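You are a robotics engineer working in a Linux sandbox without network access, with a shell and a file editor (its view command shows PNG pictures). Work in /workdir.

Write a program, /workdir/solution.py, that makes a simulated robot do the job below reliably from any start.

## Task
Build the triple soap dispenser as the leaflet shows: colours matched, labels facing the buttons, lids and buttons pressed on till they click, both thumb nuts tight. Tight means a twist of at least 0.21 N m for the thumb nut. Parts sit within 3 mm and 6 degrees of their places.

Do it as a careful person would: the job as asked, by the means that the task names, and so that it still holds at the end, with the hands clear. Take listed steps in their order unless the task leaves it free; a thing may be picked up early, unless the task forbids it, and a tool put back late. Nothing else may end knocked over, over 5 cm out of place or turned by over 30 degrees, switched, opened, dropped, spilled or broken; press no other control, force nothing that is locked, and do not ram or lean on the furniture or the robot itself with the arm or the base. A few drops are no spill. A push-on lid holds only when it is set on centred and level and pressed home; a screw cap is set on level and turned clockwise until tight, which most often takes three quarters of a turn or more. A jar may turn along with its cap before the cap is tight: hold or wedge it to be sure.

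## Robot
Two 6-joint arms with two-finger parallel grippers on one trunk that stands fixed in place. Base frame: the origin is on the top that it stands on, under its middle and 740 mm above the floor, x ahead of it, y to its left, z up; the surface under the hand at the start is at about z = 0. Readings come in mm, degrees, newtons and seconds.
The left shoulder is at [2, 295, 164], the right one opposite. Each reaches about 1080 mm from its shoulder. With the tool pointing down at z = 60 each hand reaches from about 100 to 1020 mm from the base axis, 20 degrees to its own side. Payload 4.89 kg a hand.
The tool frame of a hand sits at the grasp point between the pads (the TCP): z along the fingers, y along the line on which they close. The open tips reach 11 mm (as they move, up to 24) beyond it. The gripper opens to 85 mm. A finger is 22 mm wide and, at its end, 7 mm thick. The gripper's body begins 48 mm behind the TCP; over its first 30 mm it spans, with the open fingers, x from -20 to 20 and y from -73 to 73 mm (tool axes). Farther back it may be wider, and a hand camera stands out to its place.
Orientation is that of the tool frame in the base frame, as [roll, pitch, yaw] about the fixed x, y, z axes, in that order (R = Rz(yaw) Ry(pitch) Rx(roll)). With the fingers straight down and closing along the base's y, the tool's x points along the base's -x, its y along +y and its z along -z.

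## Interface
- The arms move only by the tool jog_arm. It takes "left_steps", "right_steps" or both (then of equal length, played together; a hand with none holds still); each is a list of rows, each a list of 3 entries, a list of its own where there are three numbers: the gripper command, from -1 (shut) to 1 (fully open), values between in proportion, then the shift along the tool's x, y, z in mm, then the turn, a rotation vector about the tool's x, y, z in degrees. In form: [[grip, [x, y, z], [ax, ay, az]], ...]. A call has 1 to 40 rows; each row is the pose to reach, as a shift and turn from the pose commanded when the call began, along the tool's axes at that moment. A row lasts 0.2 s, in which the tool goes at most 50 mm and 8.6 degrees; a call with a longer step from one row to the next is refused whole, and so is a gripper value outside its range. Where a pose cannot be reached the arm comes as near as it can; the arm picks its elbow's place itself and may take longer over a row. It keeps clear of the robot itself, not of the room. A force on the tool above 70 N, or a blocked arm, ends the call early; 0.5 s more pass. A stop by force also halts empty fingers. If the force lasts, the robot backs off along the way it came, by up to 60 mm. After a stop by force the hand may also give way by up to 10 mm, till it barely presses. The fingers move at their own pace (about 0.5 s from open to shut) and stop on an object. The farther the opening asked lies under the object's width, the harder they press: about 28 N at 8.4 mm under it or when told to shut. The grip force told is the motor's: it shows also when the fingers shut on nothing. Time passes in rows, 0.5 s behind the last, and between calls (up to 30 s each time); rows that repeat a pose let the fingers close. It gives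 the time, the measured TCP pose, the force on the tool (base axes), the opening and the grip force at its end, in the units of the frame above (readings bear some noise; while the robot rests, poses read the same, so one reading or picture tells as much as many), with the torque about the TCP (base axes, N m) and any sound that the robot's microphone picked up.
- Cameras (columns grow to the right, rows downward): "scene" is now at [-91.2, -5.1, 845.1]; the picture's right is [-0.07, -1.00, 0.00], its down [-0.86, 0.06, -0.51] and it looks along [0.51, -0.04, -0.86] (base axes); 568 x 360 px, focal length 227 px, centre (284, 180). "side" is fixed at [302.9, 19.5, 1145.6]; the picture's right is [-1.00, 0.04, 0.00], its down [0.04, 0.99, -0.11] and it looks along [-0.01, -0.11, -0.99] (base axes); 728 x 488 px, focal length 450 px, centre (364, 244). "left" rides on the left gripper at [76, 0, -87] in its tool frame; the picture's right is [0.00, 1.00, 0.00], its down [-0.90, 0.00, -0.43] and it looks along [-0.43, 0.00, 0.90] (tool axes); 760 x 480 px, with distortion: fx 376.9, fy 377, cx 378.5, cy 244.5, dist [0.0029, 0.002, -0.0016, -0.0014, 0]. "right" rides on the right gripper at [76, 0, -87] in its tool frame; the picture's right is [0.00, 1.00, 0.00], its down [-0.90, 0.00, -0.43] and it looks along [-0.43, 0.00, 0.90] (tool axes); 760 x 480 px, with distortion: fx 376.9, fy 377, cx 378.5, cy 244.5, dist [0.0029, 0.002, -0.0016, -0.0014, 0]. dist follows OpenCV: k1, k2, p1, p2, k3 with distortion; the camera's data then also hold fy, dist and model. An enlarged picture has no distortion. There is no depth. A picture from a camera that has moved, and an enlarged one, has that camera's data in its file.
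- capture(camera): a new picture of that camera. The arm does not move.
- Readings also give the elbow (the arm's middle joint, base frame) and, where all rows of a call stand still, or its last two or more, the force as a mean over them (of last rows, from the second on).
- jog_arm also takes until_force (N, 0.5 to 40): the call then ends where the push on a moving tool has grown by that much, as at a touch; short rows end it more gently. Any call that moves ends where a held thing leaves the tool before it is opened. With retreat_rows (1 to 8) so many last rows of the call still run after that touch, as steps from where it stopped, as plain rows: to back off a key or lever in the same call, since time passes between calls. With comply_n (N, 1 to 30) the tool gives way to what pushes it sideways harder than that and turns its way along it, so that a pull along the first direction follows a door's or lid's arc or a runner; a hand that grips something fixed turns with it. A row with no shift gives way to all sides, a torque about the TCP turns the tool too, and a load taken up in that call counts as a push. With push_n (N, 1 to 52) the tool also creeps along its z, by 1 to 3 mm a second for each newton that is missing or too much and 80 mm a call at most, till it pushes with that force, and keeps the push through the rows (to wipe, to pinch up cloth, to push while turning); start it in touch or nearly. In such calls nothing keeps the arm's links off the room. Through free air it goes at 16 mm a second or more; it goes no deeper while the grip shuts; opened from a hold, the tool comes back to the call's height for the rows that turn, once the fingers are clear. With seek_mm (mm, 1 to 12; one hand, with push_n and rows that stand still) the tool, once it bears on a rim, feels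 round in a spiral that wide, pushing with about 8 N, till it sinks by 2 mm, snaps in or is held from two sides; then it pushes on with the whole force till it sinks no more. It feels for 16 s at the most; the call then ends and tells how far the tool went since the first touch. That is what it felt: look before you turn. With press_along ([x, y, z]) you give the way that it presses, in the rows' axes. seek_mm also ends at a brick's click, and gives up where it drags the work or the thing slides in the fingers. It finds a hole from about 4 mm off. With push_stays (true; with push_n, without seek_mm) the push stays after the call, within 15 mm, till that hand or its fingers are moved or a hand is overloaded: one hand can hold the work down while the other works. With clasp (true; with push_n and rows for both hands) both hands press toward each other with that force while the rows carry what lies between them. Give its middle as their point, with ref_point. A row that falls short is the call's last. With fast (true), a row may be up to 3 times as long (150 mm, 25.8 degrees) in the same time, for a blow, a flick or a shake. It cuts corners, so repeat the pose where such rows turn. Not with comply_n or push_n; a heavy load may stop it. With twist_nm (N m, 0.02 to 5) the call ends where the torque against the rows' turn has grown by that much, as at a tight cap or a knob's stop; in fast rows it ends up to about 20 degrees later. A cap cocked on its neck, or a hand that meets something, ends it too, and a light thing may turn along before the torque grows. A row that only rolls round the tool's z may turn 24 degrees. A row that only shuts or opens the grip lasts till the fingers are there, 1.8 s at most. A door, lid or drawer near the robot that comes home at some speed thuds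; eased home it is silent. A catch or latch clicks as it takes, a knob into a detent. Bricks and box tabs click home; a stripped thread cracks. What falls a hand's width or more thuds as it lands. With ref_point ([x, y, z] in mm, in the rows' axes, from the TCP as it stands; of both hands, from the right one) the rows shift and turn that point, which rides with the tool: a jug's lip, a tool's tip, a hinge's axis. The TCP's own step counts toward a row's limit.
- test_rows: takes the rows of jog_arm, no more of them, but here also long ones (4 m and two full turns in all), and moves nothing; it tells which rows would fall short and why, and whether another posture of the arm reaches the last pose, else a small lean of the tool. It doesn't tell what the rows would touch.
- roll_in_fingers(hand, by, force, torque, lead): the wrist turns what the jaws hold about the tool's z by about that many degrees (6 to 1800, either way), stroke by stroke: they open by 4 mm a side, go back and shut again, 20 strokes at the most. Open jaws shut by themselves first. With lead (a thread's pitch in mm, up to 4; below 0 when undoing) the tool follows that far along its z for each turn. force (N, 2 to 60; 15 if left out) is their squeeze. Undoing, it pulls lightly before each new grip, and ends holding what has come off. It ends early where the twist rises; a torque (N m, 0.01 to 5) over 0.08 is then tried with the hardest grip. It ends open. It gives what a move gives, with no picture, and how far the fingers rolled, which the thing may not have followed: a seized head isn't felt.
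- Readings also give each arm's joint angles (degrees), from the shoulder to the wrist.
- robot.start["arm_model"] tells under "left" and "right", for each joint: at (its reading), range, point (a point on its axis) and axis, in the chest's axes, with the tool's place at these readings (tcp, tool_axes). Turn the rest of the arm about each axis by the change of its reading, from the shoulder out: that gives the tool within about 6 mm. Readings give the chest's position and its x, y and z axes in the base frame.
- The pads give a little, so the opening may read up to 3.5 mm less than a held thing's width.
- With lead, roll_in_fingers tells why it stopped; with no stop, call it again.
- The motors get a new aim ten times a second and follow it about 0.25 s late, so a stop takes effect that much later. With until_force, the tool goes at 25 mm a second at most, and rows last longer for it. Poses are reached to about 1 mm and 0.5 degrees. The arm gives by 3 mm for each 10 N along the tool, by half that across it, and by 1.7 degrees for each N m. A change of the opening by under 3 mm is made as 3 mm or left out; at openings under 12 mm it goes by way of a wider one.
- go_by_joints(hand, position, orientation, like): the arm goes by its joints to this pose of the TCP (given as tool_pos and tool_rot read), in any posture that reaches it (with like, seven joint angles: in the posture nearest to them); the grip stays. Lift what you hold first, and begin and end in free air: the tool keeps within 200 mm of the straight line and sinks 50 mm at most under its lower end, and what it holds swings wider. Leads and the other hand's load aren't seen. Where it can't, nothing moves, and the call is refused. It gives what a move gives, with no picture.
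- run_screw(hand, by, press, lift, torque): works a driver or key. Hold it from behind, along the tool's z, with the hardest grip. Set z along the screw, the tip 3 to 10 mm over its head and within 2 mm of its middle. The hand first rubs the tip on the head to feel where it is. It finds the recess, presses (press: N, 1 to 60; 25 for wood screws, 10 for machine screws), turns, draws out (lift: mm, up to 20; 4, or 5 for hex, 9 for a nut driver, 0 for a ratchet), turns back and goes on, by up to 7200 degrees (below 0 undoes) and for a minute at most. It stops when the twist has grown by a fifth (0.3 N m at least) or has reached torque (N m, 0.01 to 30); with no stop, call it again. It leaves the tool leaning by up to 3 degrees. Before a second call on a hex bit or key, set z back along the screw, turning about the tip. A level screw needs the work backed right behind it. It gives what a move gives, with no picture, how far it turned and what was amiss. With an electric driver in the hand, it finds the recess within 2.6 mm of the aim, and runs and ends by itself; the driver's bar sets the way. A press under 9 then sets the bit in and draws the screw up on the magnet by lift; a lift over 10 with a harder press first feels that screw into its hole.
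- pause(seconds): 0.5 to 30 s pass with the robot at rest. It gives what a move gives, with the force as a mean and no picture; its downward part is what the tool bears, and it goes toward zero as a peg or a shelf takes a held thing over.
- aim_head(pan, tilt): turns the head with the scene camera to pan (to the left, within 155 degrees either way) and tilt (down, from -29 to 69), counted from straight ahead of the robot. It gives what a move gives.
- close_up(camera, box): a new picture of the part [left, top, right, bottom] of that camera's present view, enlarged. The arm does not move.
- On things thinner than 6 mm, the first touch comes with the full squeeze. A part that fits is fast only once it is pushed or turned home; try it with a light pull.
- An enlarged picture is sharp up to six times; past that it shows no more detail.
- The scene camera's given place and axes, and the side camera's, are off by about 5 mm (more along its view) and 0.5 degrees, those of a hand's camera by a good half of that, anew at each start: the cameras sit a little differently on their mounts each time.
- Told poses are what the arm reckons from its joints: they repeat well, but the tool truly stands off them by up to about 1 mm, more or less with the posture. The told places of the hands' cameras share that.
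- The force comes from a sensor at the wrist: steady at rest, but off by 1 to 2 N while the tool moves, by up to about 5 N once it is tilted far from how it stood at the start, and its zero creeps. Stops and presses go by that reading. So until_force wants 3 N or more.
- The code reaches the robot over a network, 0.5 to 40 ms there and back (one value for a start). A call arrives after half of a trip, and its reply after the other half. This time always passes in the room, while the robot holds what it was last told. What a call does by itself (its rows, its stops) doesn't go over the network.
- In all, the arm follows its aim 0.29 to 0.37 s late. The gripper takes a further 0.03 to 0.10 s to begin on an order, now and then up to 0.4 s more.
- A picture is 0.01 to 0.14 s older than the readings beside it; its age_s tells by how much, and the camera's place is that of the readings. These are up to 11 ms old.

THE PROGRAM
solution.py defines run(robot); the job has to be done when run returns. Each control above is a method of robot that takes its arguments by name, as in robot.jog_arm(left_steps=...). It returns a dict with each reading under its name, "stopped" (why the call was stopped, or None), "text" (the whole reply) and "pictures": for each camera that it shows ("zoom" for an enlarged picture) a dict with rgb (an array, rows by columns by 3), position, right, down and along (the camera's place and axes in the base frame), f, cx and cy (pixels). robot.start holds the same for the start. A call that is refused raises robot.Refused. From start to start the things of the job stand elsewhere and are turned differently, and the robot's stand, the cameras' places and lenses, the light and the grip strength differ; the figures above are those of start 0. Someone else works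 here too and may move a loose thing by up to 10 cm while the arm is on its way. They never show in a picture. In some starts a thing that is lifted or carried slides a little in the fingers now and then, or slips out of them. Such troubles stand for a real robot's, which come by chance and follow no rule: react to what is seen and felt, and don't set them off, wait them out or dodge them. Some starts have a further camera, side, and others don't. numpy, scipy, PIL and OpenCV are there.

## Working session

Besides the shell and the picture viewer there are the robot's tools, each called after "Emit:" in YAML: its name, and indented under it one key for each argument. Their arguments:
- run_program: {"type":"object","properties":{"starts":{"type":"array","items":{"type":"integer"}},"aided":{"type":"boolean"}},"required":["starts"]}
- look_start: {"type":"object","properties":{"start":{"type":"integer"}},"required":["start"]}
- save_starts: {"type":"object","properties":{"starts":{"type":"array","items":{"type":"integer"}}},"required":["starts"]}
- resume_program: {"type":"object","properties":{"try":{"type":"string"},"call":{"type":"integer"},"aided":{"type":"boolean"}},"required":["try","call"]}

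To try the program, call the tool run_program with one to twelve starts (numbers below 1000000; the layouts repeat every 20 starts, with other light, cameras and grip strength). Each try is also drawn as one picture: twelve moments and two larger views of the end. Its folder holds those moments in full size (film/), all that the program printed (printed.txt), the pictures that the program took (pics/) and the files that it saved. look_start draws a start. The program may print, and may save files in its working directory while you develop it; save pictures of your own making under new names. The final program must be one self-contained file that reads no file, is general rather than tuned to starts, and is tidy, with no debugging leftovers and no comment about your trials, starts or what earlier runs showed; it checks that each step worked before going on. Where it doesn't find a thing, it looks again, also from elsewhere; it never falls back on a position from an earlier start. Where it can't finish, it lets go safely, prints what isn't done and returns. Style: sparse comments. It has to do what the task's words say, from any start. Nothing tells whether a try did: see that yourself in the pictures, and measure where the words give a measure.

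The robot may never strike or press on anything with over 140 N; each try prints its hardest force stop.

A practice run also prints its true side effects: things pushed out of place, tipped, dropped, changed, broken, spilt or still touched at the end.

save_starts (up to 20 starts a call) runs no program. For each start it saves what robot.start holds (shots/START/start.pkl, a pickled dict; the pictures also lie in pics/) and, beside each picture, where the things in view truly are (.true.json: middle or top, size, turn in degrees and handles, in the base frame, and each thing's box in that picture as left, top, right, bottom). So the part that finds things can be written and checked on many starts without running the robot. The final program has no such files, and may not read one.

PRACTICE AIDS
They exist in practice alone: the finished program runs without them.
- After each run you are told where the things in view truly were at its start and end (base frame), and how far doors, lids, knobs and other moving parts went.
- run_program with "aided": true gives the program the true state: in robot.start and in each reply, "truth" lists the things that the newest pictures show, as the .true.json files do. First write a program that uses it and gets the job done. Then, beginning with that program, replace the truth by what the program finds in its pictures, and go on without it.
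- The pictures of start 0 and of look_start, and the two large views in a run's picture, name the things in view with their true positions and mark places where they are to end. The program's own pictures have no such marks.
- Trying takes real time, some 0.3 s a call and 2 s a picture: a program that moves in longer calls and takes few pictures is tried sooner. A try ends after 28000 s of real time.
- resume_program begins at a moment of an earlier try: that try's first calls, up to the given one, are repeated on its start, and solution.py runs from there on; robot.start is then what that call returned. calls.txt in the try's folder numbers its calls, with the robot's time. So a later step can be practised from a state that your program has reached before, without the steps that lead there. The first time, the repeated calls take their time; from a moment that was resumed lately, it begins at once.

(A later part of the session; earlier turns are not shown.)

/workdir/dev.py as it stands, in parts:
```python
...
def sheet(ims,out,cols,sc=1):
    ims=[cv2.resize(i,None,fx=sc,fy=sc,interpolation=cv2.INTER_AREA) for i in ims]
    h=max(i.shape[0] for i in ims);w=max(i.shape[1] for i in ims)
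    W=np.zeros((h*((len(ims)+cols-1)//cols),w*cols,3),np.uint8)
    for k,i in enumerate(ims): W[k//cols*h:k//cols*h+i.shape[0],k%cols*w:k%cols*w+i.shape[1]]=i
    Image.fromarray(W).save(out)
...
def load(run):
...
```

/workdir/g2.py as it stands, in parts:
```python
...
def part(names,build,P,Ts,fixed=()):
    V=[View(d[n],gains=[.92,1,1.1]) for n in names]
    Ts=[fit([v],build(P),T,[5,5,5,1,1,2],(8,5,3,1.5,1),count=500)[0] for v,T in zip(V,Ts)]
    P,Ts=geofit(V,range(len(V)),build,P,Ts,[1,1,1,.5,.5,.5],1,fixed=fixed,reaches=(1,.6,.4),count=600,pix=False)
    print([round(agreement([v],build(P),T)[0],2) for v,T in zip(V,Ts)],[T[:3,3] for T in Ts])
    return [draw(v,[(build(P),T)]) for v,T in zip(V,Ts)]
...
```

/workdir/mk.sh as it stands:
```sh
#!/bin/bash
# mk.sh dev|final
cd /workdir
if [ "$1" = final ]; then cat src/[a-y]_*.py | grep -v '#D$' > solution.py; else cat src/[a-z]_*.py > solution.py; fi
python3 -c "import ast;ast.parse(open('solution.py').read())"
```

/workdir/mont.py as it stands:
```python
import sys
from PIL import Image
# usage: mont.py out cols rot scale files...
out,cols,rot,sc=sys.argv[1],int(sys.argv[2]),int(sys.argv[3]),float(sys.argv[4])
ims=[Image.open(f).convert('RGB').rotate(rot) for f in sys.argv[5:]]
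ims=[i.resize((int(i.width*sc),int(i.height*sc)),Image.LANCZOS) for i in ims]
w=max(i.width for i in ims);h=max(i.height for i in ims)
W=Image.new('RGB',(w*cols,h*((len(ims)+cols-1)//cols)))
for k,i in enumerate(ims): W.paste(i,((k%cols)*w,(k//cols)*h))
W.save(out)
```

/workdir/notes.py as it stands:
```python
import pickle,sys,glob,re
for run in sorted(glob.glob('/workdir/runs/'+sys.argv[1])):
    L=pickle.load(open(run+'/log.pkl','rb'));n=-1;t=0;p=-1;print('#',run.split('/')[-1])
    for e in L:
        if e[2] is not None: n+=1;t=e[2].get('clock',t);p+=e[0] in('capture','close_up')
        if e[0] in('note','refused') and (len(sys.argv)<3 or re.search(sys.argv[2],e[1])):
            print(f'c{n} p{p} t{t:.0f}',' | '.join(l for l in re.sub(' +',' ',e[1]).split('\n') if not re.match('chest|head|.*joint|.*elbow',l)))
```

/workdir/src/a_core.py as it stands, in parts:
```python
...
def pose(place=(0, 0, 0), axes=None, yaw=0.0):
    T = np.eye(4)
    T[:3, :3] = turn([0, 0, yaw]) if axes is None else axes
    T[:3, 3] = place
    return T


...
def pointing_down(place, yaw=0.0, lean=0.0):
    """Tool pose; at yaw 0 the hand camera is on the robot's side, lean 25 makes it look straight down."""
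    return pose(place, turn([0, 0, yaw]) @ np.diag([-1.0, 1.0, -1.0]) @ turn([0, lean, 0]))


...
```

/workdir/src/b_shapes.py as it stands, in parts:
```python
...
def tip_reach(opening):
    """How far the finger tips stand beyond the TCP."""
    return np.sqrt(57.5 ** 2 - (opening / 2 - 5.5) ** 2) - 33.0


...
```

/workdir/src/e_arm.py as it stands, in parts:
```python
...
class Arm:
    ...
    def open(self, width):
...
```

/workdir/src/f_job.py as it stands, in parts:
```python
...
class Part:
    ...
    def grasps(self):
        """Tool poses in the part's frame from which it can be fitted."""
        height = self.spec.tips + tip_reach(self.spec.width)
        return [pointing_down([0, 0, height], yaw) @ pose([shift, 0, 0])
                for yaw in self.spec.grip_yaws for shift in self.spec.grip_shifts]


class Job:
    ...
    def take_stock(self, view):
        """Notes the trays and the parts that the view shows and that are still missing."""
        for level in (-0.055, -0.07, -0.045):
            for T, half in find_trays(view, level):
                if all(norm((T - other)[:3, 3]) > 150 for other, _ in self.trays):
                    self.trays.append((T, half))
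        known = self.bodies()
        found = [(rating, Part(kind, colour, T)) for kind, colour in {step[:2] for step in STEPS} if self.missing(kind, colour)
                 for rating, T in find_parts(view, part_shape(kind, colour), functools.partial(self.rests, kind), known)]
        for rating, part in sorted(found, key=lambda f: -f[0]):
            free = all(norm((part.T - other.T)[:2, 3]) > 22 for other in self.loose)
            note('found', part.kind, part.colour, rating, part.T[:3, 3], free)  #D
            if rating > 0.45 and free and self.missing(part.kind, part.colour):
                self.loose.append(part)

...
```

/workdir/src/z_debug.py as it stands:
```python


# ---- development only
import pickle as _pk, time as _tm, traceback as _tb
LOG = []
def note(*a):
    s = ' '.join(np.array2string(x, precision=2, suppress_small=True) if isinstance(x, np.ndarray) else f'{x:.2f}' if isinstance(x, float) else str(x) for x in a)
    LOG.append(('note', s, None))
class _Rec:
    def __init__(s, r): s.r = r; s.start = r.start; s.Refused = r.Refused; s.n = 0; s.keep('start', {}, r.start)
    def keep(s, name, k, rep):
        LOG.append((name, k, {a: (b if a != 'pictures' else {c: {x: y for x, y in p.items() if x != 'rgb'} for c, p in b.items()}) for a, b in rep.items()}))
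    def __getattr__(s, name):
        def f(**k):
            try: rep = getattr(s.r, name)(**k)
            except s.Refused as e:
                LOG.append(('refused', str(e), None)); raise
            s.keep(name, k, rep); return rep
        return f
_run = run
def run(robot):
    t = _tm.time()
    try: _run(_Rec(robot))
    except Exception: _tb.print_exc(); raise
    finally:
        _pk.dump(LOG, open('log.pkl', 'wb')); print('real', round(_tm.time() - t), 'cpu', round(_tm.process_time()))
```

```bash
cd /workdir && python3 notes.py '007_start3' 'found'; cat summ.py | head -30; python3 - <<'E'
import json,glob,numpy as np
for s in range(20):
    seen={}
    for f in glob.glob(f'shots/{s}/pics/*.true.json'):
        d=json.load(open(f))
        d=d if isinstance(d,list) else d.get('things',d)
        for t in d:
            seen[(t['name'],tuple(t.get('middle',t.get('top'))))]=t
    v=[np.hypot(k[1][0]-60,k[1][1]-420) for k in seen if 'valve' in k[0]]
    l=[(k[1],seen[k]) for k in seen if 'lid' in k[0]]
    c=np.mean([x[0] for x in l],0); key=[k for k in l[0][1] if 'turn' in k][0]; a=np.radians(l[0][1][key]+90)
    n=[c[:2]+np.array([[np.cos(a),-np.sin(a)],[np.sin(a),np.cos(a)]])@[-140,y] for y in(-45,45)]
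    fr=[(k[1],seen[k][key]) for k in seen if 'frame' in k[0]][0]
    print(s,np.round(sorted(v)),np.round(sorted(np.hypot(p[0]-60,p[1]+420) for p in n)),fr)
E
```

```text
# 007_start3
c7 p1 t11 found lid yellow 0.95 [ 418.07 -386.19 3.73] True
c7 p1 t11 found bar None 0.93 [ 480.92 -290.93 12.82] True
c7 p1 t11 found button red 0.89 [ 329.81 -311.06 3.99] True
c7 p1 t11 found lid blue 0.88 [ 406.69 -300.72 3.81] True
c7 p1 t11 found button yellow 0.83 [ 341.62 -395.97 3.88] True
c7 p1 t11 found lid red 0.80 [ 395.06 -215.42 3.99] True
c7 p1 t11 found button blue 0.67 [ 318.46 -225.96 3.86] True
c7 p1 t11 found nut None 0.65 [ 272.42 -364.78 4.22] True
c7 p1 t11 found nut None 0.65 [ 260.41 -274.57 4.22] True
c7 p1 t11 found nozzle None 0.46 [ 226.48 -398.35 4.14] True
c7 p1 t11 found nozzle None 0.32 [ 392.24 -291.32 4.01] False
c7 p1 t11 found nozzle None 0.28 [ 320.45 -222.97 4.05] False
c13 p3 t23 found valve None 0.96 [274.12 391.61 3.98] True
c13 p3 t23 found valve None 0.96 [269.47 305.86 3.98] True
c13 p3 t23 found valve None 0.96 [264.7 219.99 4.01] True
c13 p3 t23 found nozzle None 0.85 [358.88 387.42 3.89] True
c13 p3 t23 found tank yellow 0.79 [454.48 296.23 4.14] True
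c13 p3 t23 found tank red 0.77 [449.99 209.7 3.98] True
c13 p3 t23 found nozzle None 0.75 [354.35 301.55 3.95] True
c13 p3 t23 found nozzle None 0.75 [349.47 215.23 4.06] True
c13 p3 t23 found tank blue 0.45 [459.02 382.65 3.77] True
import json,pickle,glob
import numpy as np
for s in range(20):
    d=pickle.load(open(f'shots/{s}/start.pkl','rb'))
    t=json.load(open(f'shots/{s}/pics/000_scene.true.json'))
    print(s,list(d['pictures']),d['left_tool_pos'],d['right_tool_pos'],d['chest position'],d.get('head pan, tilt'),d['arm_model']['left']['point'][0],d['arm_model']['right']['point'][0])
    print('    ',[(c,p['rgb'].shape[:2],p['f'],p['position'].round().tolist()) for c,p in d['pictures'].items()])
    o={}
    for th in t['things']: o.setdefault(th['name'].split()[-1],[]).append(th)
    print('    ',' | '.join(f"{k} {v[0]['size']} y{v[0]['yaw']:.0f} "+' '.join(f"({a['centre'][0]:.0f},{a['centre'][1]:.0f})" for a in v) for k,v in sorted(o.items())).replace('.0',''))Traceback (most recent call last):
  File "<stdin>", line 8, in <module>
TypeError: 'NoneType' object is not iterable
```

```bash
cd /workdir && python3 - <<'E'
import json,glob,numpy as np
for s in range(20):
    seen={}
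    for f in glob.glob(f'shots/{s}/pics/*.true.json'):
        for t in json.load(open(f))['things']:
            seen[(t['name'],tuple(t['centre']))]=t
    v=[np.hypot(k[1][0]-60,k[1][1]-420) for k in seen if 'valve' in k[0]]
    l=[(k[1],seen[k]) for k in seen if 'lid' in k[0]]
    c=np.mean([x[0] for x in l],0); a=np.radians(l[0][1]['yaw']+90)
    n=[c[:2]+np.array([[np.cos(a),-np.sin(a)],[np.sin(a),np.cos(a)]])@[-140,y] for y in(-45,45)]
    fr=[(k[1],seen[k]['yaw']) for k in seen if 'frame' in k[0]][0]
    print(s,np.round(sorted(v)),np.round(sorted(np.hypot(p[0]-60,p[1]+420) for p in n)),fr)
E
```

```text
0 [250. 300. 365.] [210. 224.] ((364.0, -59.0, 97.0), 92.0)
1 [229. 242. 280.] [215. 237.] ((345.0, -36.0, 97.0), -14.0)
2 [216. 247. 298.] [196. 247.] ((334.0, 3.0, 97.0), 103.0)
3 [216. 238. 285.] [222. 249.] ((370.0, 19.0, 97.0), 33.0)
4 [213. 227. 271.] [195. 239.] ((416.0, -34.0, 97.0), -95.0)
5 [162. 208. 274.] [172. 203.] ((323.0, -40.0, 97.0), -17.0)
6 [167. 205. 267.] [158. 186.] ((356.0, -60.0, 97.0), 85.0)
7 [154. 203. 271.] [180. 234.] ((324.0, -25.0, 97.0), 172.0)
8 [218. 251. 307.] [203. 241.] ((350.0, -31.0, 97.0), -159.0)
9 [229. 243. 284.] [186. 214.] ((368.0, -38.0, 97.0), 34.0)
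10 [147. 156. 205.] [152. 207.] ((297.0, -18.0, 97.0), -169.0)
11 [185. 233. 299.] [209. 218.] ((346.0, -4.0, 97.0), -16.0)
12 [226. 229.] [198. 246.] ((382.0, 14.0, 97.0), -21.0)
13 [224. 242. 287.] [241. 286.] ((381.0, 19.0, 97.0), 32.0)
14 [180. 222. 284.] [215. 237.] ((345.0, 46.0, 97.0), -170.0)
15 [146. 207. 283.] [161. 177.] ((336.0, -45.0, 97.0), 83.0)
16 [224. 243. 287.] [222. 255.] ((360.0, 11.0, 97.0), 136.0)
17 [149. 187. 249.] [165. 198.] ((295.0, -21.0, 97.0), -85.0)
18 [194. 238. 301.] [168. 197.] ((315.0, -46.0, 97.0), 48.0)
19 [246. 288. 348.] [219. 246.] ((338.0, -70.0, 97.0), -161.0)
```

```bash
cd /workdir && python3 - <<'E'
s=open('src/f_job.py').read()
s=s.replace('if rating > 0.45 and free and','if rating > (0.3 if part.colour else 0.5) and free and')
s=s.replace('''        return [pointing_down([0, 0, height], yaw) @ pose([shift, 0, 0])
                for yaw in self.spec.grip_yaws for shift in self.spec.grip_shifts]''','''        return [pointing_down([0, 0, self.spec.tips], yaw, lean) @ pose([shift, 0, -tip_reach(self.spec.width)])
                for yaw in self.spec.grip_yaws for shift in self.spec.grip_shifts for lean in ((0, 15) if self.kind == "valve" else (0,))]''')
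open('src/f_job.py','w').write(s)
E
./mk.sh dev
```

```text
(no output)
```

Emit:
run_program:
  starts: [13,16,19]
  aided: true

```text
start 13: the program crashed; ended at 440 s after 321 calls; force stops 0; side effects: none; picture: runs/008_start13/film.png
truly, at the start (base frame, mm): dispenser frame middle [381.0, 19.0, 97.0], turned 32.0 degrees; dispenser nozzle middle [369.0, 405.0, 26.0], turned -92.0 degrees; rubber valve middle [284.0, 407.0, 20.0], turned -92.0 degrees; soap tank middle [466.0, 316.0, 40.0], turned -92.0 degrees; dispenser nozzle middle [366.0, 319.0, 26.0], turned -92.0 degrees; rubber valve middle [281.0, 321.0, 20.0], turned -92.0 degrees; soap tank middle [464.0, 230.0, 40.0], turned -92.0 degrees; dispenser nozzle middle [364.0, 233.0, 26.0], turned -92.0 degrees; rubber valve middle [279.0, 235.0, 20.0], turned -92.0 degrees; soap tank middle [469.0, 402.0, 40.0], turned -92.0 degrees; lock bar middle [489.0, -256.0, 17.0], turned -86.0 degrees; tank lid middle [421.0, -347.0, 16.0], turned -86.0 degrees; push button middle [344.0, -353.0, 17.0], turned -86.0 degrees; tank lid middle [407.0, -176.0, 16.0], turned -86.0 degrees; push button middle [337.0, -268.0, 17.0], turned -86.0 degrees; tank lid middle [414.0, -262.0, 16.0], turned -86.0 degrees
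truly, at the end (base frame, mm): dispenser frame middle [381.0, 19.0, 97.0], turned 32.0 degrees; dispenser nozzle middle [322.0, -18.0, 72.0], turned 135.0 degrees; rubber valve middle [381.0, 18.0, 105.0], turned -164.0 degrees; soap tank middle [321.0, -18.0, 114.0], turned 32.0 degrees; dispenser nozzle middle [440.0, 55.0, 72.0], turned -105.0 degrees; rubber valve middle [441.0, 55.0, 104.0], turned -104.0 degrees; soap tank middle [381.0, 18.0, 114.0], turned 32.0 degrees; dispenser nozzle middle [381.0, 18.0, 72.0], turned -88.0 degrees; rubber valve middle [322.0, -19.0, 104.0], turned -75.0 degrees; soap tank middle [440.0, 55.0, 114.0], turned 32.0 degrees; lock bar middle [489.0, -256.0, 17.0], turned -86.0 degrees; tank lid middle [321.0, -18.0, 156.0], turned -58.0 degrees; push button middle [344.0, -353.0, 17.0], turned -86.0 degrees; tank lid middle [407.0, -176.0, 16.0], turned -86.0 degrees; push button middle [337.0, -268.0, 17.0], turned -86.0 degrees; tank lid middle [414.0, -262.0, 16.0], turned -86.0 degrees
Traceback (most recent call last):
  File "solution.py", line 1130, in run
    try: _run(_Rec(robot))
         ~~~~^^^^^^^^^^^^^
  File "solution.py", line 1107, in run
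    Job(robot).build()
    ~~~~~~~~~~~~~~~~^^
  File "solution.py", line 1103, in build
    self.insert(arm, part, place)
    ~~~~~~~~~~~^^^^^^^^^^^^^^^^^^
  File "solution.py", line 1091, in insert
    arm.go(raised(arm.aim, 60), step=15)
    ~~~~~~^^^^^^^^^^^^^^^^^^^^^^^^^^^^^^
  File "solution.py", line 782, in go
    raise Trouble(f"the {self.side} arm stopped on its way: {stopped or 'out of reach'}")
<run_path>.Trouble: the right arm stopped on its way: out of reach
real 433 cpu 30
Traceback (most recent call last):
  File "solution.py", line 1130, in run
    try: _run(_Rec(robot))
         ~~~~^^^^^^^^^^^^^
  File "solution.py", line 1107, in run
    Job(robot).build()
    ~~~~~~~~~~~~~~~~^^
  File "solution.py", line 1103, in build
    self.insert(arm, part, place)
    ~~~~~~~~~~~^^^^^^^^^^^^^^^^^^
  File "solution.py", line 1091, in insert
    arm.go(raised(arm.aim, 60), step=15)
    ~~~~~~^^^^^^^^^^^^^^^^^^^^^^^^^^^^^^
  File "solution.py", line 782, in go
    raise Trouble(f"the {self.side} arm stopped on its way: {stopped or 'out of reach'}")
<run_path>.Trouble: the right arm stopped on its way: out of reach

start 16: the program crashed; ended at 34 s after 18 calls; force stops 0; side effects: none; picture: runs/008_start16/film.png
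truly, at the start (base frame, mm): dispenser frame middle [360.0, 11.0, 97.0], turned 136.0 degrees; dispenser nozzle middle [368.0, 392.0, 26.0], turned -94.0 degrees; rubber valve middle [283.0, 397.0, 20.0], turned -94.0 degrees; soap tank middle [462.0, 299.0, 40.0], turned -94.0 degrees; dispenser nozzle middle [362.0, 306.0, 26.0], turned -94.0 degrees; rubber valve middle [278.0, 312.0, 20.0], turned -94.0 degrees; soap tank middle [457.0, 213.0, 40.0], turned -94.0 degrees; dispenser nozzle middle [357.0, 220.0, 26.0], turned -94.0 degrees; rubber valve middle [272.0, 226.0, 20.0], turned -94.0 degrees; soap tank middle [468.0, 385.0, 40.0], turned -94.0 degrees; lock bar middle [478.0, -279.0, 17.0], turned -83.0 degrees; tank lid middle [415.0, -374.0, 16.0], turned -83.0 degrees; push button middle [338.0, -383.0, 17.0], turned -83.0 degrees; tank lid middle [393.0, -203.0, 16.0], turned -83.0 degrees; push button middle [327.0, -298.0, 17.0], turned -83.0 degrees; tank lid middle [404.0, -288.0, 16.0], turned -83.0 degrees
truly, at the end (base frame, mm): dispenser frame middle [360.0, 11.0, 97.0], turned 136.0 degrees; dispenser nozzle middle [368.0, 392.0, 26.0], turned -94.0 degrees; rubber valve middle [283.0, 397.0, 20.0], turned -94.0 degrees; soap tank middle [462.0, 299.0, 40.0], turned -94.0 degrees; dispenser nozzle middle [362.0, 306.0, 26.0], turned -94.0 degrees; rubber valve middle [278.0, 312.0, 20.0], turned -94.0 degrees; soap tank middle [457.0, 213.0, 40.0], turned -94.0 degrees; dispenser nozzle middle [357.0, 220.0, 26.0], turned -94.0 degrees; rubber valve middle [272.0, 226.0, 20.0], turned -94.0 degrees; soap tank middle [468.0, 385.0, 40.0], turned -94.0 degrees; lock bar middle [478.0, -279.0, 17.0], turned -83.0 degrees; tank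 lid middle [415.0, -374.0, 16.0], turned -83.0 degrees; push button middle [338.0, -383.0, 17.0], turned -83.0 degrees; tank lid middle [393.0, -203.0, 16.0], turned -83.0 degrees; push button middle [327.0, -298.0, 17.0], turned -83.0 degrees; tank lid middle [404.0, -288.0, 16.0], turned -83.0 degrees
Traceback (most recent call last):
  File "solution.py", line 1130, in run
    try: _run(_Rec(robot))
         ~~~~^^^^^^^^^^^^^
  File "solution.py", line 1107, in run
    Job(robot).build()
    ~~~~~~~~~~~~~~~~^^
  File "solution.py", line 1102, in build
    self.pick(arm, part, place)
    ~~~~~~~~~^^^^^^^^^^^^^^^^^^
  File "solution.py", line 1031, in pick
    raise Trouble("the part is not where it was")
<run_path>.Trouble: the part is not where it was
real 30 cpu 7
Traceback (most recent call last):
  File "solution.py", line 1130, in run
    try: _run(_Rec(robot))
         ~~~~^^^^^^^^^^^^^
  File "solution.py", line 1107, in run
    Job(robot).build()
    ~~~~~~~~~~~~~~~~^^
  File "solution.py", line 1102, in build
    self.pick(arm, part, place)
    ~~~~~~~~~^^^^^^^^^^^^^^^^^^
  File "solution.py", line 1031, in pick
    raise Trouble("the part is not where it was")
<run_path>.Trouble: the part is not where it was

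start 19: the program crashed; ended at 109 s after 69 calls; force stops 0; side effects: none; picture: runs/008_start19/film.png
truly, at the start (base frame, mm): dispenser frame middle [338.0, -70.0, 97.0], turned -161.0 degrees; dispenser nozzle middle [359.0, 291.0, 26.0], turned -97.0 degrees; rubber valve middle [275.0, 301.0, 20.0], turned -97.0 degrees; soap tank middle [448.0, 193.0, 40.0], turned -97.0 degrees; dispenser nozzle middle [349.0, 206.0, 26.0], turned -97.0 degrees; rubber valve middle [264.0, 216.0, 20.0], turned -97.0 degrees; soap tank middle [437.0, 108.0, 40.0], turned -97.0 degrees; dispenser nozzle middle [338.0, 120.0, 26.0], turned -97.0 degrees; rubber valve middle [254.0, 131.0, 20.0], turned -97.0 degrees; soap tank middle [459.0, 279.0, 40.0], turned -97.0 degrees; lock bar middle [488.0, -328.0, 17.0], turned -87.0 degrees; tank lid middle [417.0, -417.0, 16.0], turned -87.0 degrees; push button middle [340.0, -421.0, 17.0], turned -87.0 degrees; tank lid middle [409.0, -245.0, 16.0], turned -87.0 degrees; push button middle [336.0, -335.0, 17.0], turned -87.0 degrees; tank lid middle [413.0, -331.0, 16.0], turned -87.0 degrees
truly, at the end (base frame, mm): dispenser frame middle [338.0, -70.0, 97.0], turned -161.0 degrees; dispenser nozzle middle [339.0, -70.0, 72.0], turned -123.0 degrees; rubber valve middle [275.0, 301.0, 20.0], turned -97.0 degrees; soap tank middle [448.0, 193.0, 40.0], turned -97.0 degrees; dispenser nozzle middle [349.0, 206.0, 26.0], turned -97.0 degrees; rubber valve middle [264.0, 216.0, 20.0], turned -97.0 degrees; soap tank middle [437.0, 108.0, 40.0], turned -97.0 degrees; dispenser nozzle middle [404.0, -48.0, 72.0], turned 176.0 degrees; rubber valve middle [254.0, 131.0, 20.0], turned -97.0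 degrees; soap tank middle [459.0, 279.0, 40.0], turned -97.0 degrees; lock bar middle [488.0, -328.0, 17.0], turned -87.0 degrees; tank lid middle [417.0, -417.0, 16.0], turned -87.0 degrees; push button middle [340.0, -421.0, 17.0], turned -87.0 degrees; tank lid middle [409.0, -245.0, 16.0], turned -87.0 degrees; push button middle [336.0, -335.0, 17.0], turned -87.0 degrees; tank lid middle [413.0, -331.0, 16.0], turned -87.0 degrees
Traceback (most recent call last):
  File "solution.py", line 1130, in run
    try: _run(_Rec(robot))
         ~~~~^^^^^^^^^^^^^
  File "solution.py", line 1107, in run
    Job(robot).build()
    ~~~~~~~~~~~~~~~~^^
  File "solution.py", line 1100, in build
    part = next(p for p in self.loose if (p.kind, p.colour) == (kind, colour))
StopIteration
real 104 cpu 13
Traceback (most recent call last):
  File "solution.py", line 1130, in run
    try: _run(_Rec(robot))
         ~~~~^^^^^^^^^^^^^
  File "solution.py", line 1107, in run
    Job(robot).build()
    ~~~~~~~~~~~~~~~~^^
  File "solution.py", line 1100, in build
    part = next(p for p in self.loose if (p.kind, p.colour) == (kind, colour))
StopIteration
```

```bash
cd /workdir && sed -i 's/except Exception: _tb.print_exc(); raise/except Exception as e: note("CRASH", _tb.format_exc()); print("CRASH", repr(e))/' src/z_debug.py; python3 notes.py '008_start13' 'touch|check|plan|push|===|label|grip|click' | cut -c1-420 | sed 's/stopped in row.*tool got/STOP/'; python3 notes.py '008_start16' 'nozzle|seen'; python3 notes.py '008_start19' 'found nozzle'
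```

```text
# 008_start13
c13 p3 t22 ===== nozzle None [-70.0, 0, 50.0]
c13 p3 t22 plan 55.48 -6.89 84.22
c21 p4 t36 grip 24.20 [ 0.21 0.03 -0.11]
c36 p7 t60 touch [-0.64 0.25 1.05] [0.1 0.1 0.3] STOP False
c40 p8 t64 check 0.84 [-1.26 -0.26 1. ]
c40 p8 t64 ===== nozzle None [0, 0, 50.0]
c40 p8 t64 plan 36.20 7.11 127.45
c51 p9 t78 grip 23.00 [0.02 0.2 0.23]
c66 p12 t101 touch [-0.03 -0.47 0.91] [ 0. -0.2 0.5] STOP False
c70 p13 t104 check 0.83 [-0.72 -0.13 1.15]
c70 p13 t104 ===== nozzle None [70.0, 0, 50.0]
c70 p13 t104 plan 54.98 6.71 96.27
c81 p14 t119 grip 24.20 [ 0.35 -0.08 -0.25]
c94 p17 t140 touch [ 0.42 -0.34 0.57] [0.3 0.2 0.6] STOP False
c98 p18 t144 check 0.84 [-0.49 -0.61 1.09]
c98 p18 t144 ===== valve None [-70.0, 0, 79.0]
c98 p18 t144 plan 13.51 2.73 56.96
c109 p19 t158 grip 12.50 [-0.3 0.12 -0.28]
c124 p22 t177 touch [ 0.27 -0.82 10.48] [ 0. 0.2 -0.1] STOP False
c128 p23 t181 check 0.95 [-0.96 -0.17 13.21]
c128 p23 t181 ===== valve None [0, 0, 79.0]
c128 p23 t181 plan 13.53 2.90 31.15
c139 p24 t196 grip 12.50 [-0.13 0.52 -0.34]
c154 p27 t216 touch [ 0.6 0.39 10.26] [0. 0. 0.3] STOP False
c158 p28 t220 check 0.94 [-0.93 -0.62 14.03]
c158 p28 t220 ===== valve None [70.0, 0, 79.0]
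c158 p28 t220 plan 13.43 -19.39 21.04
c169 p29 t234 grip 12.50 [-0.2 0.43 0.07]
c184 p32 t252 touch [ 0.43 -0.19 10.7 ] [-0.2 0.2 0.3] STOP False
c188 p33 t256 check 0.96 [-1.47 -1.4 14.72]
c188 p33 t256 ===== tank yellow [-70.0, 0, 78.0]
c191 p34 t261 label 0.71 270
c191 p34 t261 plan 6.28 -84.27 192.06
c202 p35 t275 grip 51.90 [-0.1 -0.15 0.42]
c218 p38 t299 touch [-0.01 -0.11 0.44] [0.5 0.1 1.2] STOP False
c222 p39 t303 check 0.82 [ 0.5 -0.02 0.41]
c222 p39 t303 ===== tank red [0.0, 0, 78.0]
c225 p40 t310 label 0.83 270
c225 p40 t310 plan 5.06 83.73 217.63
c236 p41 t324 grip 51.90 [ 0.36 -0.34 1.12]
c251 p44 t345 touch [-0.23 0.07 0.75] [0.1 0. 1.3] STOP False
c255 p45 t349 check 0.83 [-0.43 -0.21 0.87]
c255 p45 t349 ===== tank blue [70.0, 0, 78.0]
c258 p46 t354 label 0.57 270
c258 p46 t354 plan 5.63 108.07 182.41
c266 p47 t366 grip 51.90 [0.08 0.02 0.66]
c281 p50 t386 touch [-0.24 -0.32 6.89] [-0.5 0.8 1.2] STOP False
c285 p51 t390 check 0.78 [-0.46 0.17 0.24]
c285 p51 t390 ===== lid yellow [-70.0, 0, 144.0]
c285 p51 t390 plan 3.26 -14.25 129.28
c297 p52 t406 grip 17.90 [-0.25 0.26 0.9 ]
c312 p55 t425 touch [0.13 0.08 1.27] [0.3 0.3 0.7] STOP False
c313 p55 t426 push 10 [0.75 0.21 1.07] [-0.5 -0.5 10.5] None False
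c314 p55 t428 push 15 [0.97 0.19 0.87] [-2.1 -2.3 15. ] None False
c315 p55 t430 push 20 [1.12 0.17 0.67] [-2.6 -2.7 20.4] None False
c316 p55 t431 push 25 [ 0.97 0.19 -0.32] [-4. -3.1 25.8] None False
c317 p55 t433 push 30 [ 1.48 0.08 -3.02] [-2. -4. 29.3] None False
c318 p55 t434 push 40 [ 1.53 0.16 -3.02] [-4.1 -6. 41.4] None False
c319 p55 t436 push 50 [ 1.55 0.11 -3.12] [-5.4 -6.7 49.1] None False
# 008_start16
c7 p1 t10 found nozzle None 0.60 [ 266.31 -265.5 3.77] True
c13 p3 t22 found nozzle None 0.75 [366.99 390.51 4.1 ] True
c13 p3 t22 found nozzle None 0.67 [355.77 218.01 4.14] True
c13 p3 t22 found nozzle None 0.60 [361.55 304.26 4.1 ] True
c13 p3 t22 found nozzle None 0.35 [529.32 222.25 4.06] True
c13 p3 t22 found nozzle None 0.32 [713.84 96.01 3.96] True
c13 p3 t22 found nozzle None 0.31 [ 518.15 -165.4 3.96] True
c13 p3 t22 ===== nozzle None [-70.0, 0, 50.0]
c18 p4 t34 seen 0.21 [ 267.29 -266.19 3.79] -2.23 moved [ 0.98 -0.69 0.01]
# 008_start19
c7 p1 t11 found nozzle None 0.54 [339.7 121.05 3.92] True
c13 p3 t23 found nozzle None 0.66 [360.97 291.6 4.04] True
c13 p3 t23 found nozzle None 0.38 [452.88 282.72 4.07] False
```

```bash
cd /workdir && python3 - <<'E'
import pickle
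L=pickle.load(open('runs/008_start13/log.pkl','rb'))
C=[e for e in L if e[2] is not None]
keys=set()
for e in C: keys|=set(e[2])
print(keys)
for i in (312,313,316,317,320,321):
    print(i,C[i][0],{k:(v if 'steps' not in k else (len(v),v[-1])) for k,v in C[i][1].items()})
    print(' | '.join(l for l in C[i][2]['text'].split('\n') if not any(w in l for w in('left','chest','head','joint','elbow'))))
for i,e in enumerate(C):
    for k in e[2]:
        if 'sound' in k or 'heard' in k: print(i,k,e[2][k])
E
```

```text
{'chest axes', 'left_contact_force', 'right_ft_torque', '3.71 times; it has an f, cx and cy of its own', 'right_mean force', 'left_mean force', 'truth', 'right_contact_force', 'right_opening', 'right_tool_pos', '2.32 times; it has an f, cx and cy of its own', 'taken', '2.97 times; it has an f, cx and cy of its own', '1.89 times; it has an f, cx and cy of its own', 'heard', '2.75 times; it has an f, cx and cy of its own', '3.38 times; it has an f, cx and cy of its own', 'clock', 'chest position', '2.87 times; it has an f, cx and cy of its own', '3.99 times; it has an f, cx and cy of its own', 'stopped in row 9 (left hand)', 'stopped in row 9 (right hand)', 'stopped in row 13 (left hand)', '2.13 times; it has an f, cx and cy of its own', '3.68 times; it has an f, cx and cy of its own', '2.33 times; it has an f, cx and cy of its own', '2.16 times; it has an f, cx and cy of its own', 'left_tool_rot', "right joints allow a turn about the tool's z of", "left joints allow a turn about the tool's z of", 'text', 'left_joint angles', 'right_elbow', 'stopped in row 10 (left hand)', 'left_grasp_force', '2.89 times; it has an f, cx and cy of its own', 'left_tool_pos', 'every row is in reach', 'left_ft_torque', '3.35 times; it has an f, cx and cy of its own', '2.77 times; it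 has an f, cx and cy of its own', 'left_opening', '1.54 times; it has an f, cx and cy of its own', '2.47 times; it has an f, cx and cy of its own', 'pictures', '3.28 times; it has an f, cx and cy of its own', 'stopped', 'left_elbow', '1.90 times; it has an f, cx and cy of its own', 'stopped in row 24 (left hand)', '2.21 times; it has an f, cx and cy of its own', 'arm_model', 'right_grasp_force', '4.00 times; it has an f, cx and cy of its own', 'right_joint angles', '2.49 times; it has an f, cx and cy of its own', '3.29 times; it has an f, cx and cy of its own', 'right_tool_rot'}
312 jog_arm {'right_steps': (9, [-1.0, [-0.06778366659784751, -0.13404654350009082, 12.672507985197512], [-0.09870634606863989, -0.24244470514850114, 0.29250520003377445]]), 'until_force': 5}
clock: 424.7 | right_tool_pos: [320.8, -18.2, 184.6] | right_tool_rot: [-180.0, 0.0, -148.5] | right_contact_force: [-0.1, 0.3, 0.6] | right_ft_torque: [-0.01, 0.01, 0.03] | right_opening: 17.9 | right_grasp_force: 28.9 | stopped in row 9 (right hand): the force on the tool changed by as much as was asked; the commanded pose now lies on the row's line, as far along as the tool got
313 jog_arm {'right_steps': (5, [-1.0, [0.0, 0.0, 0.0], [0.0, 0.0, 0.0]]), 'push_n': 10}
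clock: 426.3 | right_tool_pos: [321.2, -17.8, 184.4] | right_tool_rot: [-180.0, 0.1, -148.5] | right_contact_force: [-0.9, -0.5, 10.4] | right_mean force: [-1.23, -0.76, 9.32] | right_ft_torque: [-0.01, 0.06, 0.02] | right_opening: 17.9 | right_grasp_force: 29.0
316 jog_arm {'right_steps': (5, [-1.0, [0.0, 0.0, 0.0], [0.0, 0.0, 0.0]]), 'push_n': 25}
clock: 431.1 | right_tool_pos: [321.2, -17.9, 183.0] | right_tool_rot: [179.9, 0.5, -148.5] | right_contact_force: [-4.4, -3.1, 25.7] | right_mean force: [-2.91, -2.59, 23.26] | right_ft_torque: [-0.16, 0.05, 0.03] | right_opening: 17.9 | right_grasp_force: 28.8 | heard: snap
317 jog_arm {'right_steps': (5, [-1.0, [0.0, 0.0, 0.0], [0.0, 0.0, 0.0]]), 'push_n': 30}
clock: 432.6 | right_tool_pos: [321.6, -17.7, 180.3] | right_tool_rot: [-180.0, 0.6, -148.5] | right_contact_force: [-2.4, -4.0, 29.2] | right_mean force: [-2.58, -3.39, 26.34] | right_ft_torque: [-0.19, 0.11, 0.03] | right_opening: 17.9 | right_grasp_force: 28.4
320 jog_arm {'right_steps': (1, [-0.388235294117647, [0.0, 0.0, 0.0], [0.0, 0.0, 0.0]])}
clock: 437.8 | right_tool_pos: [321.4, -17.8, 180.3] | right_tool_rot: [180.0, 0.4, -148.5] | right_contact_force: [-0.4, 0.3, 0.4] | right_mean force: [-0.16, 0.06, 0.7] | right_ft_torque: [-0.01, -0.01, 0.01] | right_opening: 26.9 | right_grasp_force: 0.1
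321 jog_arm {'right_steps': (6, [-0.388235294117647, [-0.523592129902454, 0.0, -59.99771538385025], [-2.498710429358347e-17, -2.194094356555666e-17, -1.0123240260848492e-14]])}
clock: 439.6 | right_tool_pos: [321.1, -17.9, 220.0] | right_tool_rot: [180.0, 0.4, -148.5] | right_contact_force: [-0.4, 0.1, -0.3] | right_ft_torque: [-0.01, -0.02, 0.02] | right_opening: 25.7 | right_grasp_force: 0.0
316 heard snap
```

View /workdir/runs/008_start13/film.png

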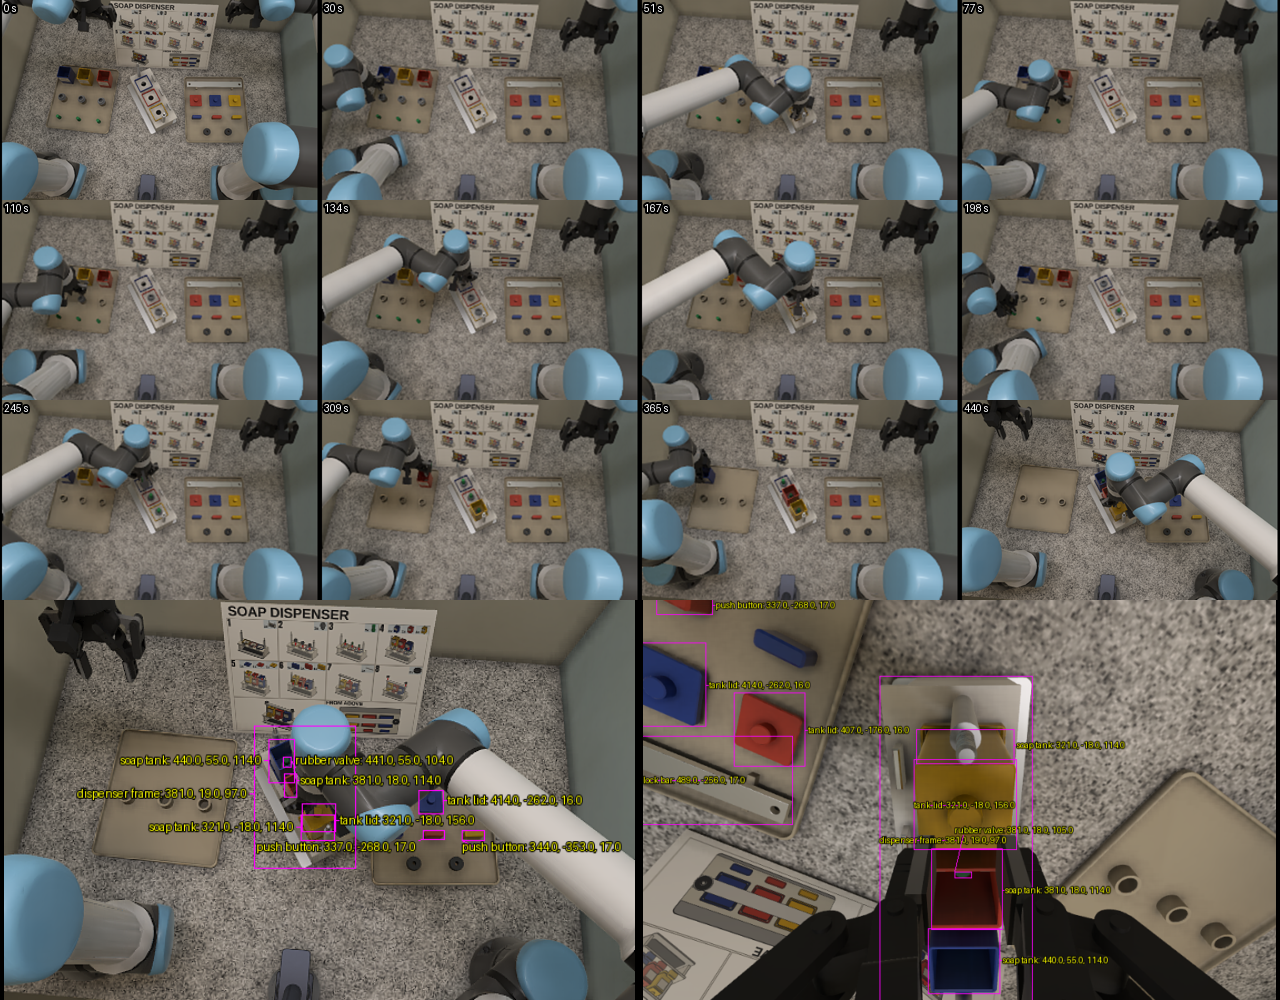

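```bash
cd /workdir && ls pics runs/002_start0/pics | head -60; python3 - <<'E'
exec(open('dev.py').read())
L,P=load('008_start13')
sheet([np.array(Image.open(P[i][2]['file']).convert('RGB'))[::-1,::-1] for i in (4,8,22,23)],'/tmp/a.png',2,0.9)
E
```

```text
pics:
a.png
b.png
c.png
m_scene0.png
m_scene1.png
m_side0.png
m_side1.png

runs/002_start0/pics:
000_left.json
000_left.png
000_right.json
000_right.png
000_scene.json
000_scene.png
000_side.json
000_side.png
003_left.json
003_left.png
004_zoom.json
004_zoom.png
005_zoom.json
005_zoom.png
006_zoom.json
006_zoom.png
007_zoom.json
007_zoom.png
009_left.json
009_left.png
012_left.json
012_left.png
014_left.json
014_left.png
016_left.json
016_left.png
020_left.json
020_left.png
022_left.json
022_left.png
026_left.json
026_left.png
028_left.json
028_left.png
031_left.json
031_left.png
032_zoom.json
032_zoom.png
035_right.json
035_right.png
037_right.json
037_right.png
040_right.json
040_right.png
```

View /tmp/a.png

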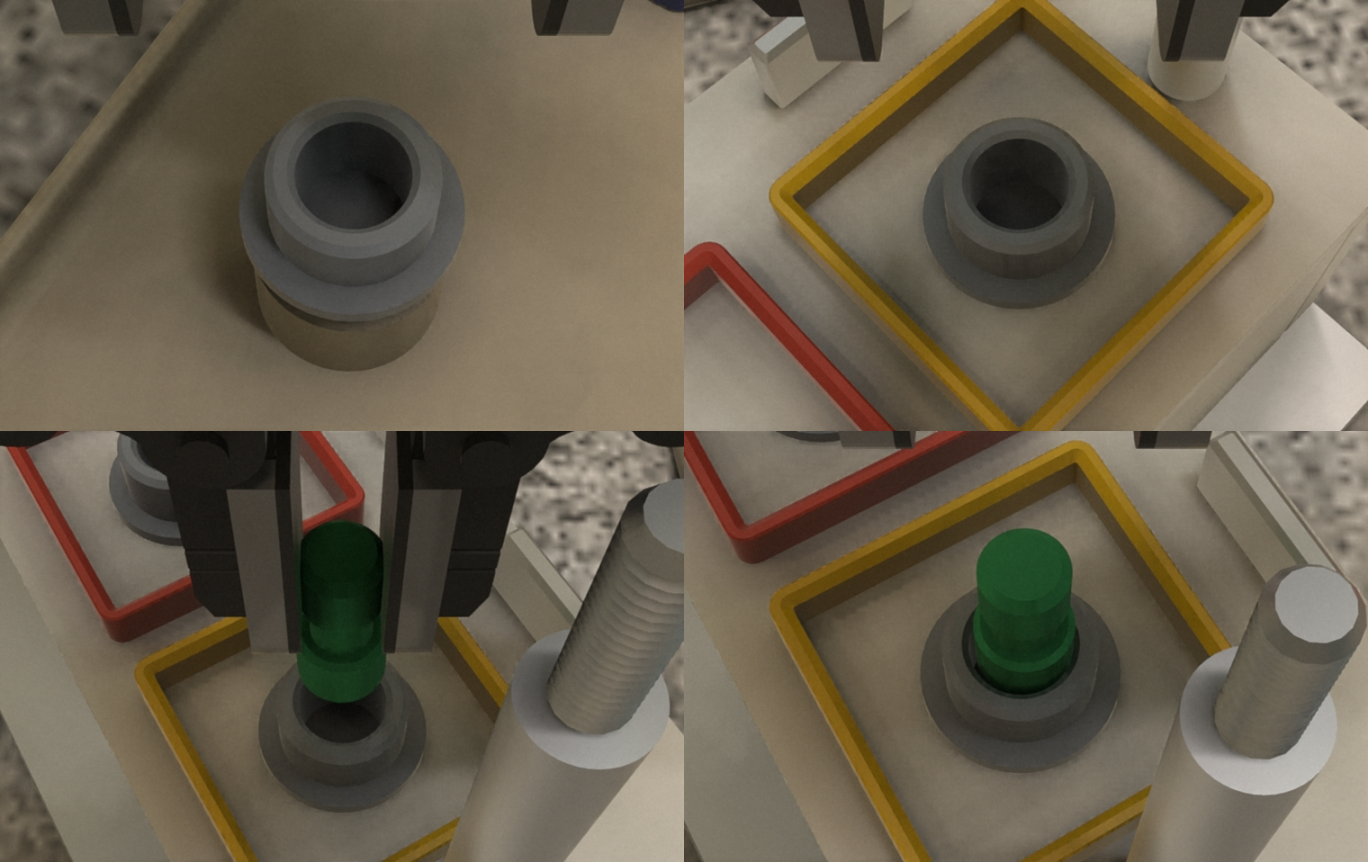

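```bash
cd /workdir && python3 mont.py /tmp/a.png 2 180 0.9 runs/002_start0/pics/00[4567]_zoom.png
```

```text
(no output)
```

View /tmp/a.png

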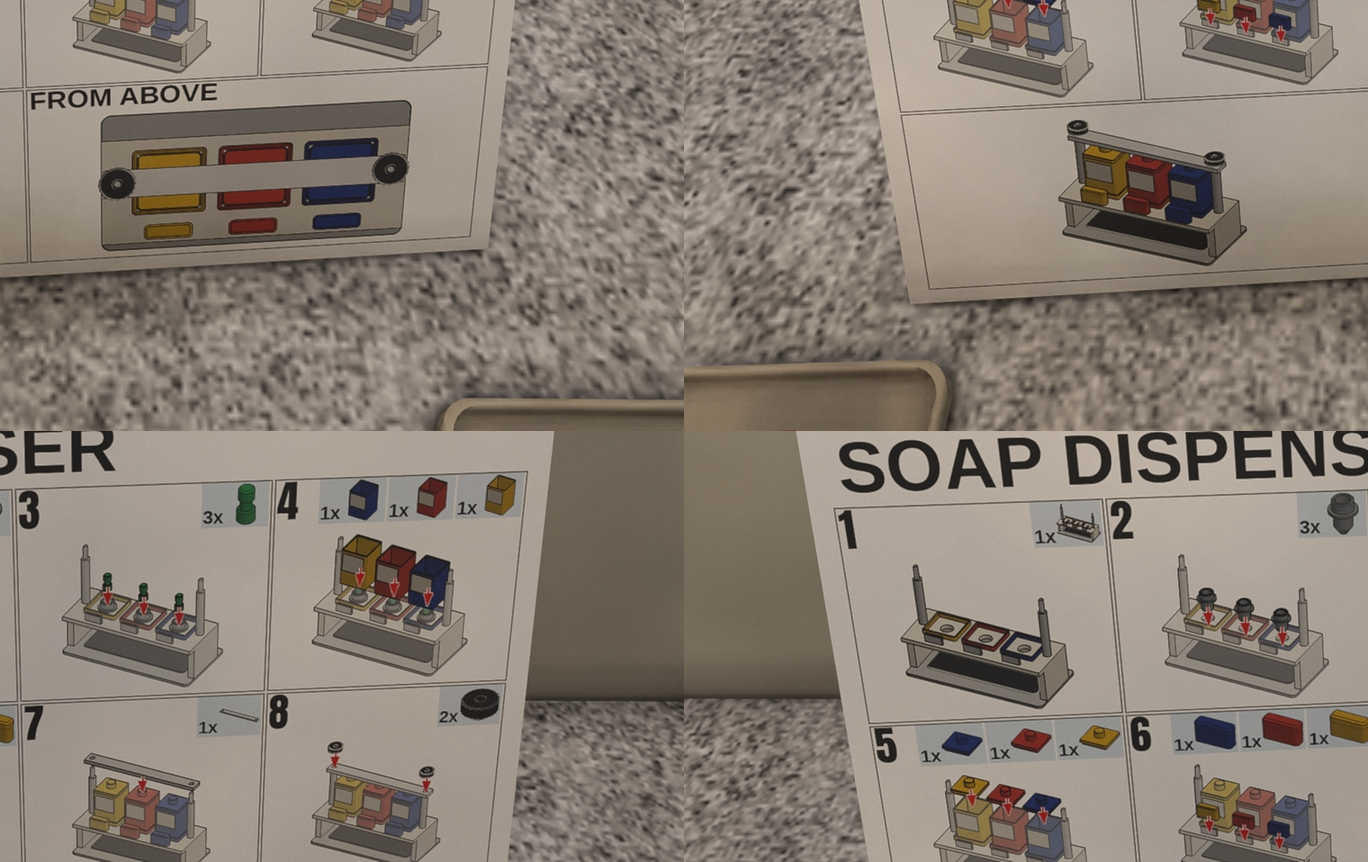

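```bash
cd /workdir && python3 - <<'E'
from PIL import Image
im=Image.open('runs/002_start0/pics/006_zoom.png').rotate(180)
print(im.size)
a=im.crop((330,100,540,270)).resize((1260,1020),Image.LANCZOS)
a.save('/tmp/a.png')
E
```

```text
(760, 479)
```

View /tmp/a.png

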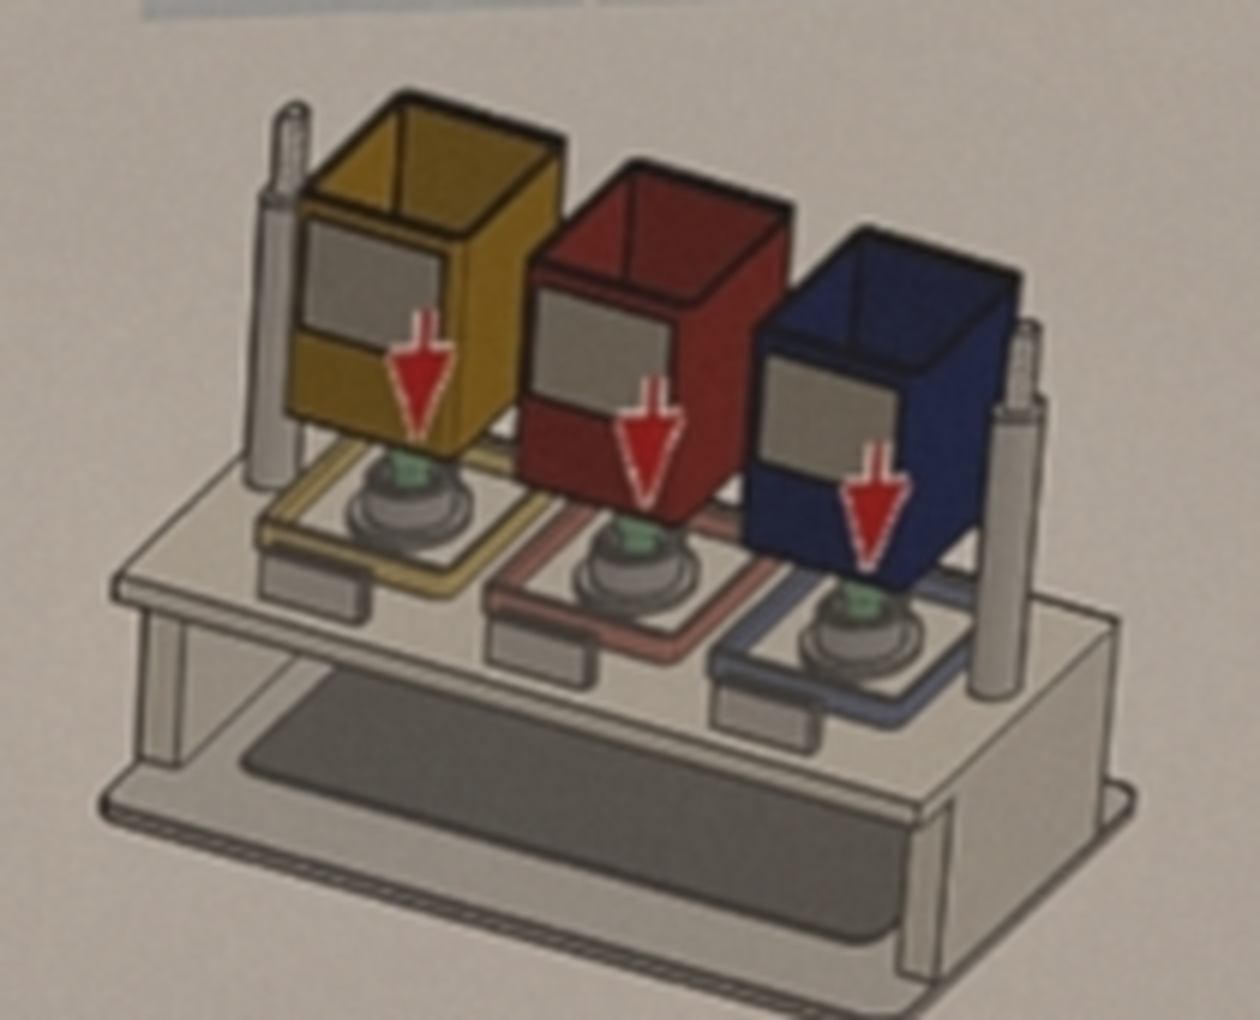

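```bash
cd /workdir && sed -n 120,128p runs/008_start13/calls.txt | cut -c1-150; cat > solution.py <<'E'
def run(robot):
    def step(d, g=-1, n=2, **k):
        r = robot.jog_arm(left_steps=[[g, [0, 0, d], [0, 0, 0]]] * n, **k)
        print(d, r["left_tool_pos"], r["left_tool_rot"], r["left_contact_force"], r["left_opening"], r.get("heard", ""), r["stopped"] or "")
    import numpy as np
    from scipy.spatial.transform import Rotation
    R = Rotation.from_euler("xyz", robot.start["left_tool_rot"], degrees=True).as_matrix()
    print(list(robot.start))
    def down(d, g=-1):
        r = robot.jog_arm(left_steps=[[g, (R.T @ [0, 0, -d]).tolist(), [0, 0, 0]]] * 2)
        print(d, r["left_tool_pos"], r["left_contact_force"], r["left_opening"], r.get("heard", ""), r["stopped"] or "")
    for i in range(12):
        down(2)
    down(-10)
    down(0, -0.5)
    down(-40, -0.5)
    robot.close_up(camera="left", box=[280, 150, 480, 280])
E
```

```text
120 172.6 s jog_arm
121 173.4 s jog_arm
122 174.2 s jog_arm
123 175.0 s jog_arm
124 177.4 s jog_arm
125 178.3 s jog_arm
126 180.2 s jog_arm
127 181.2 s pause
128 181.2 s close_up
```

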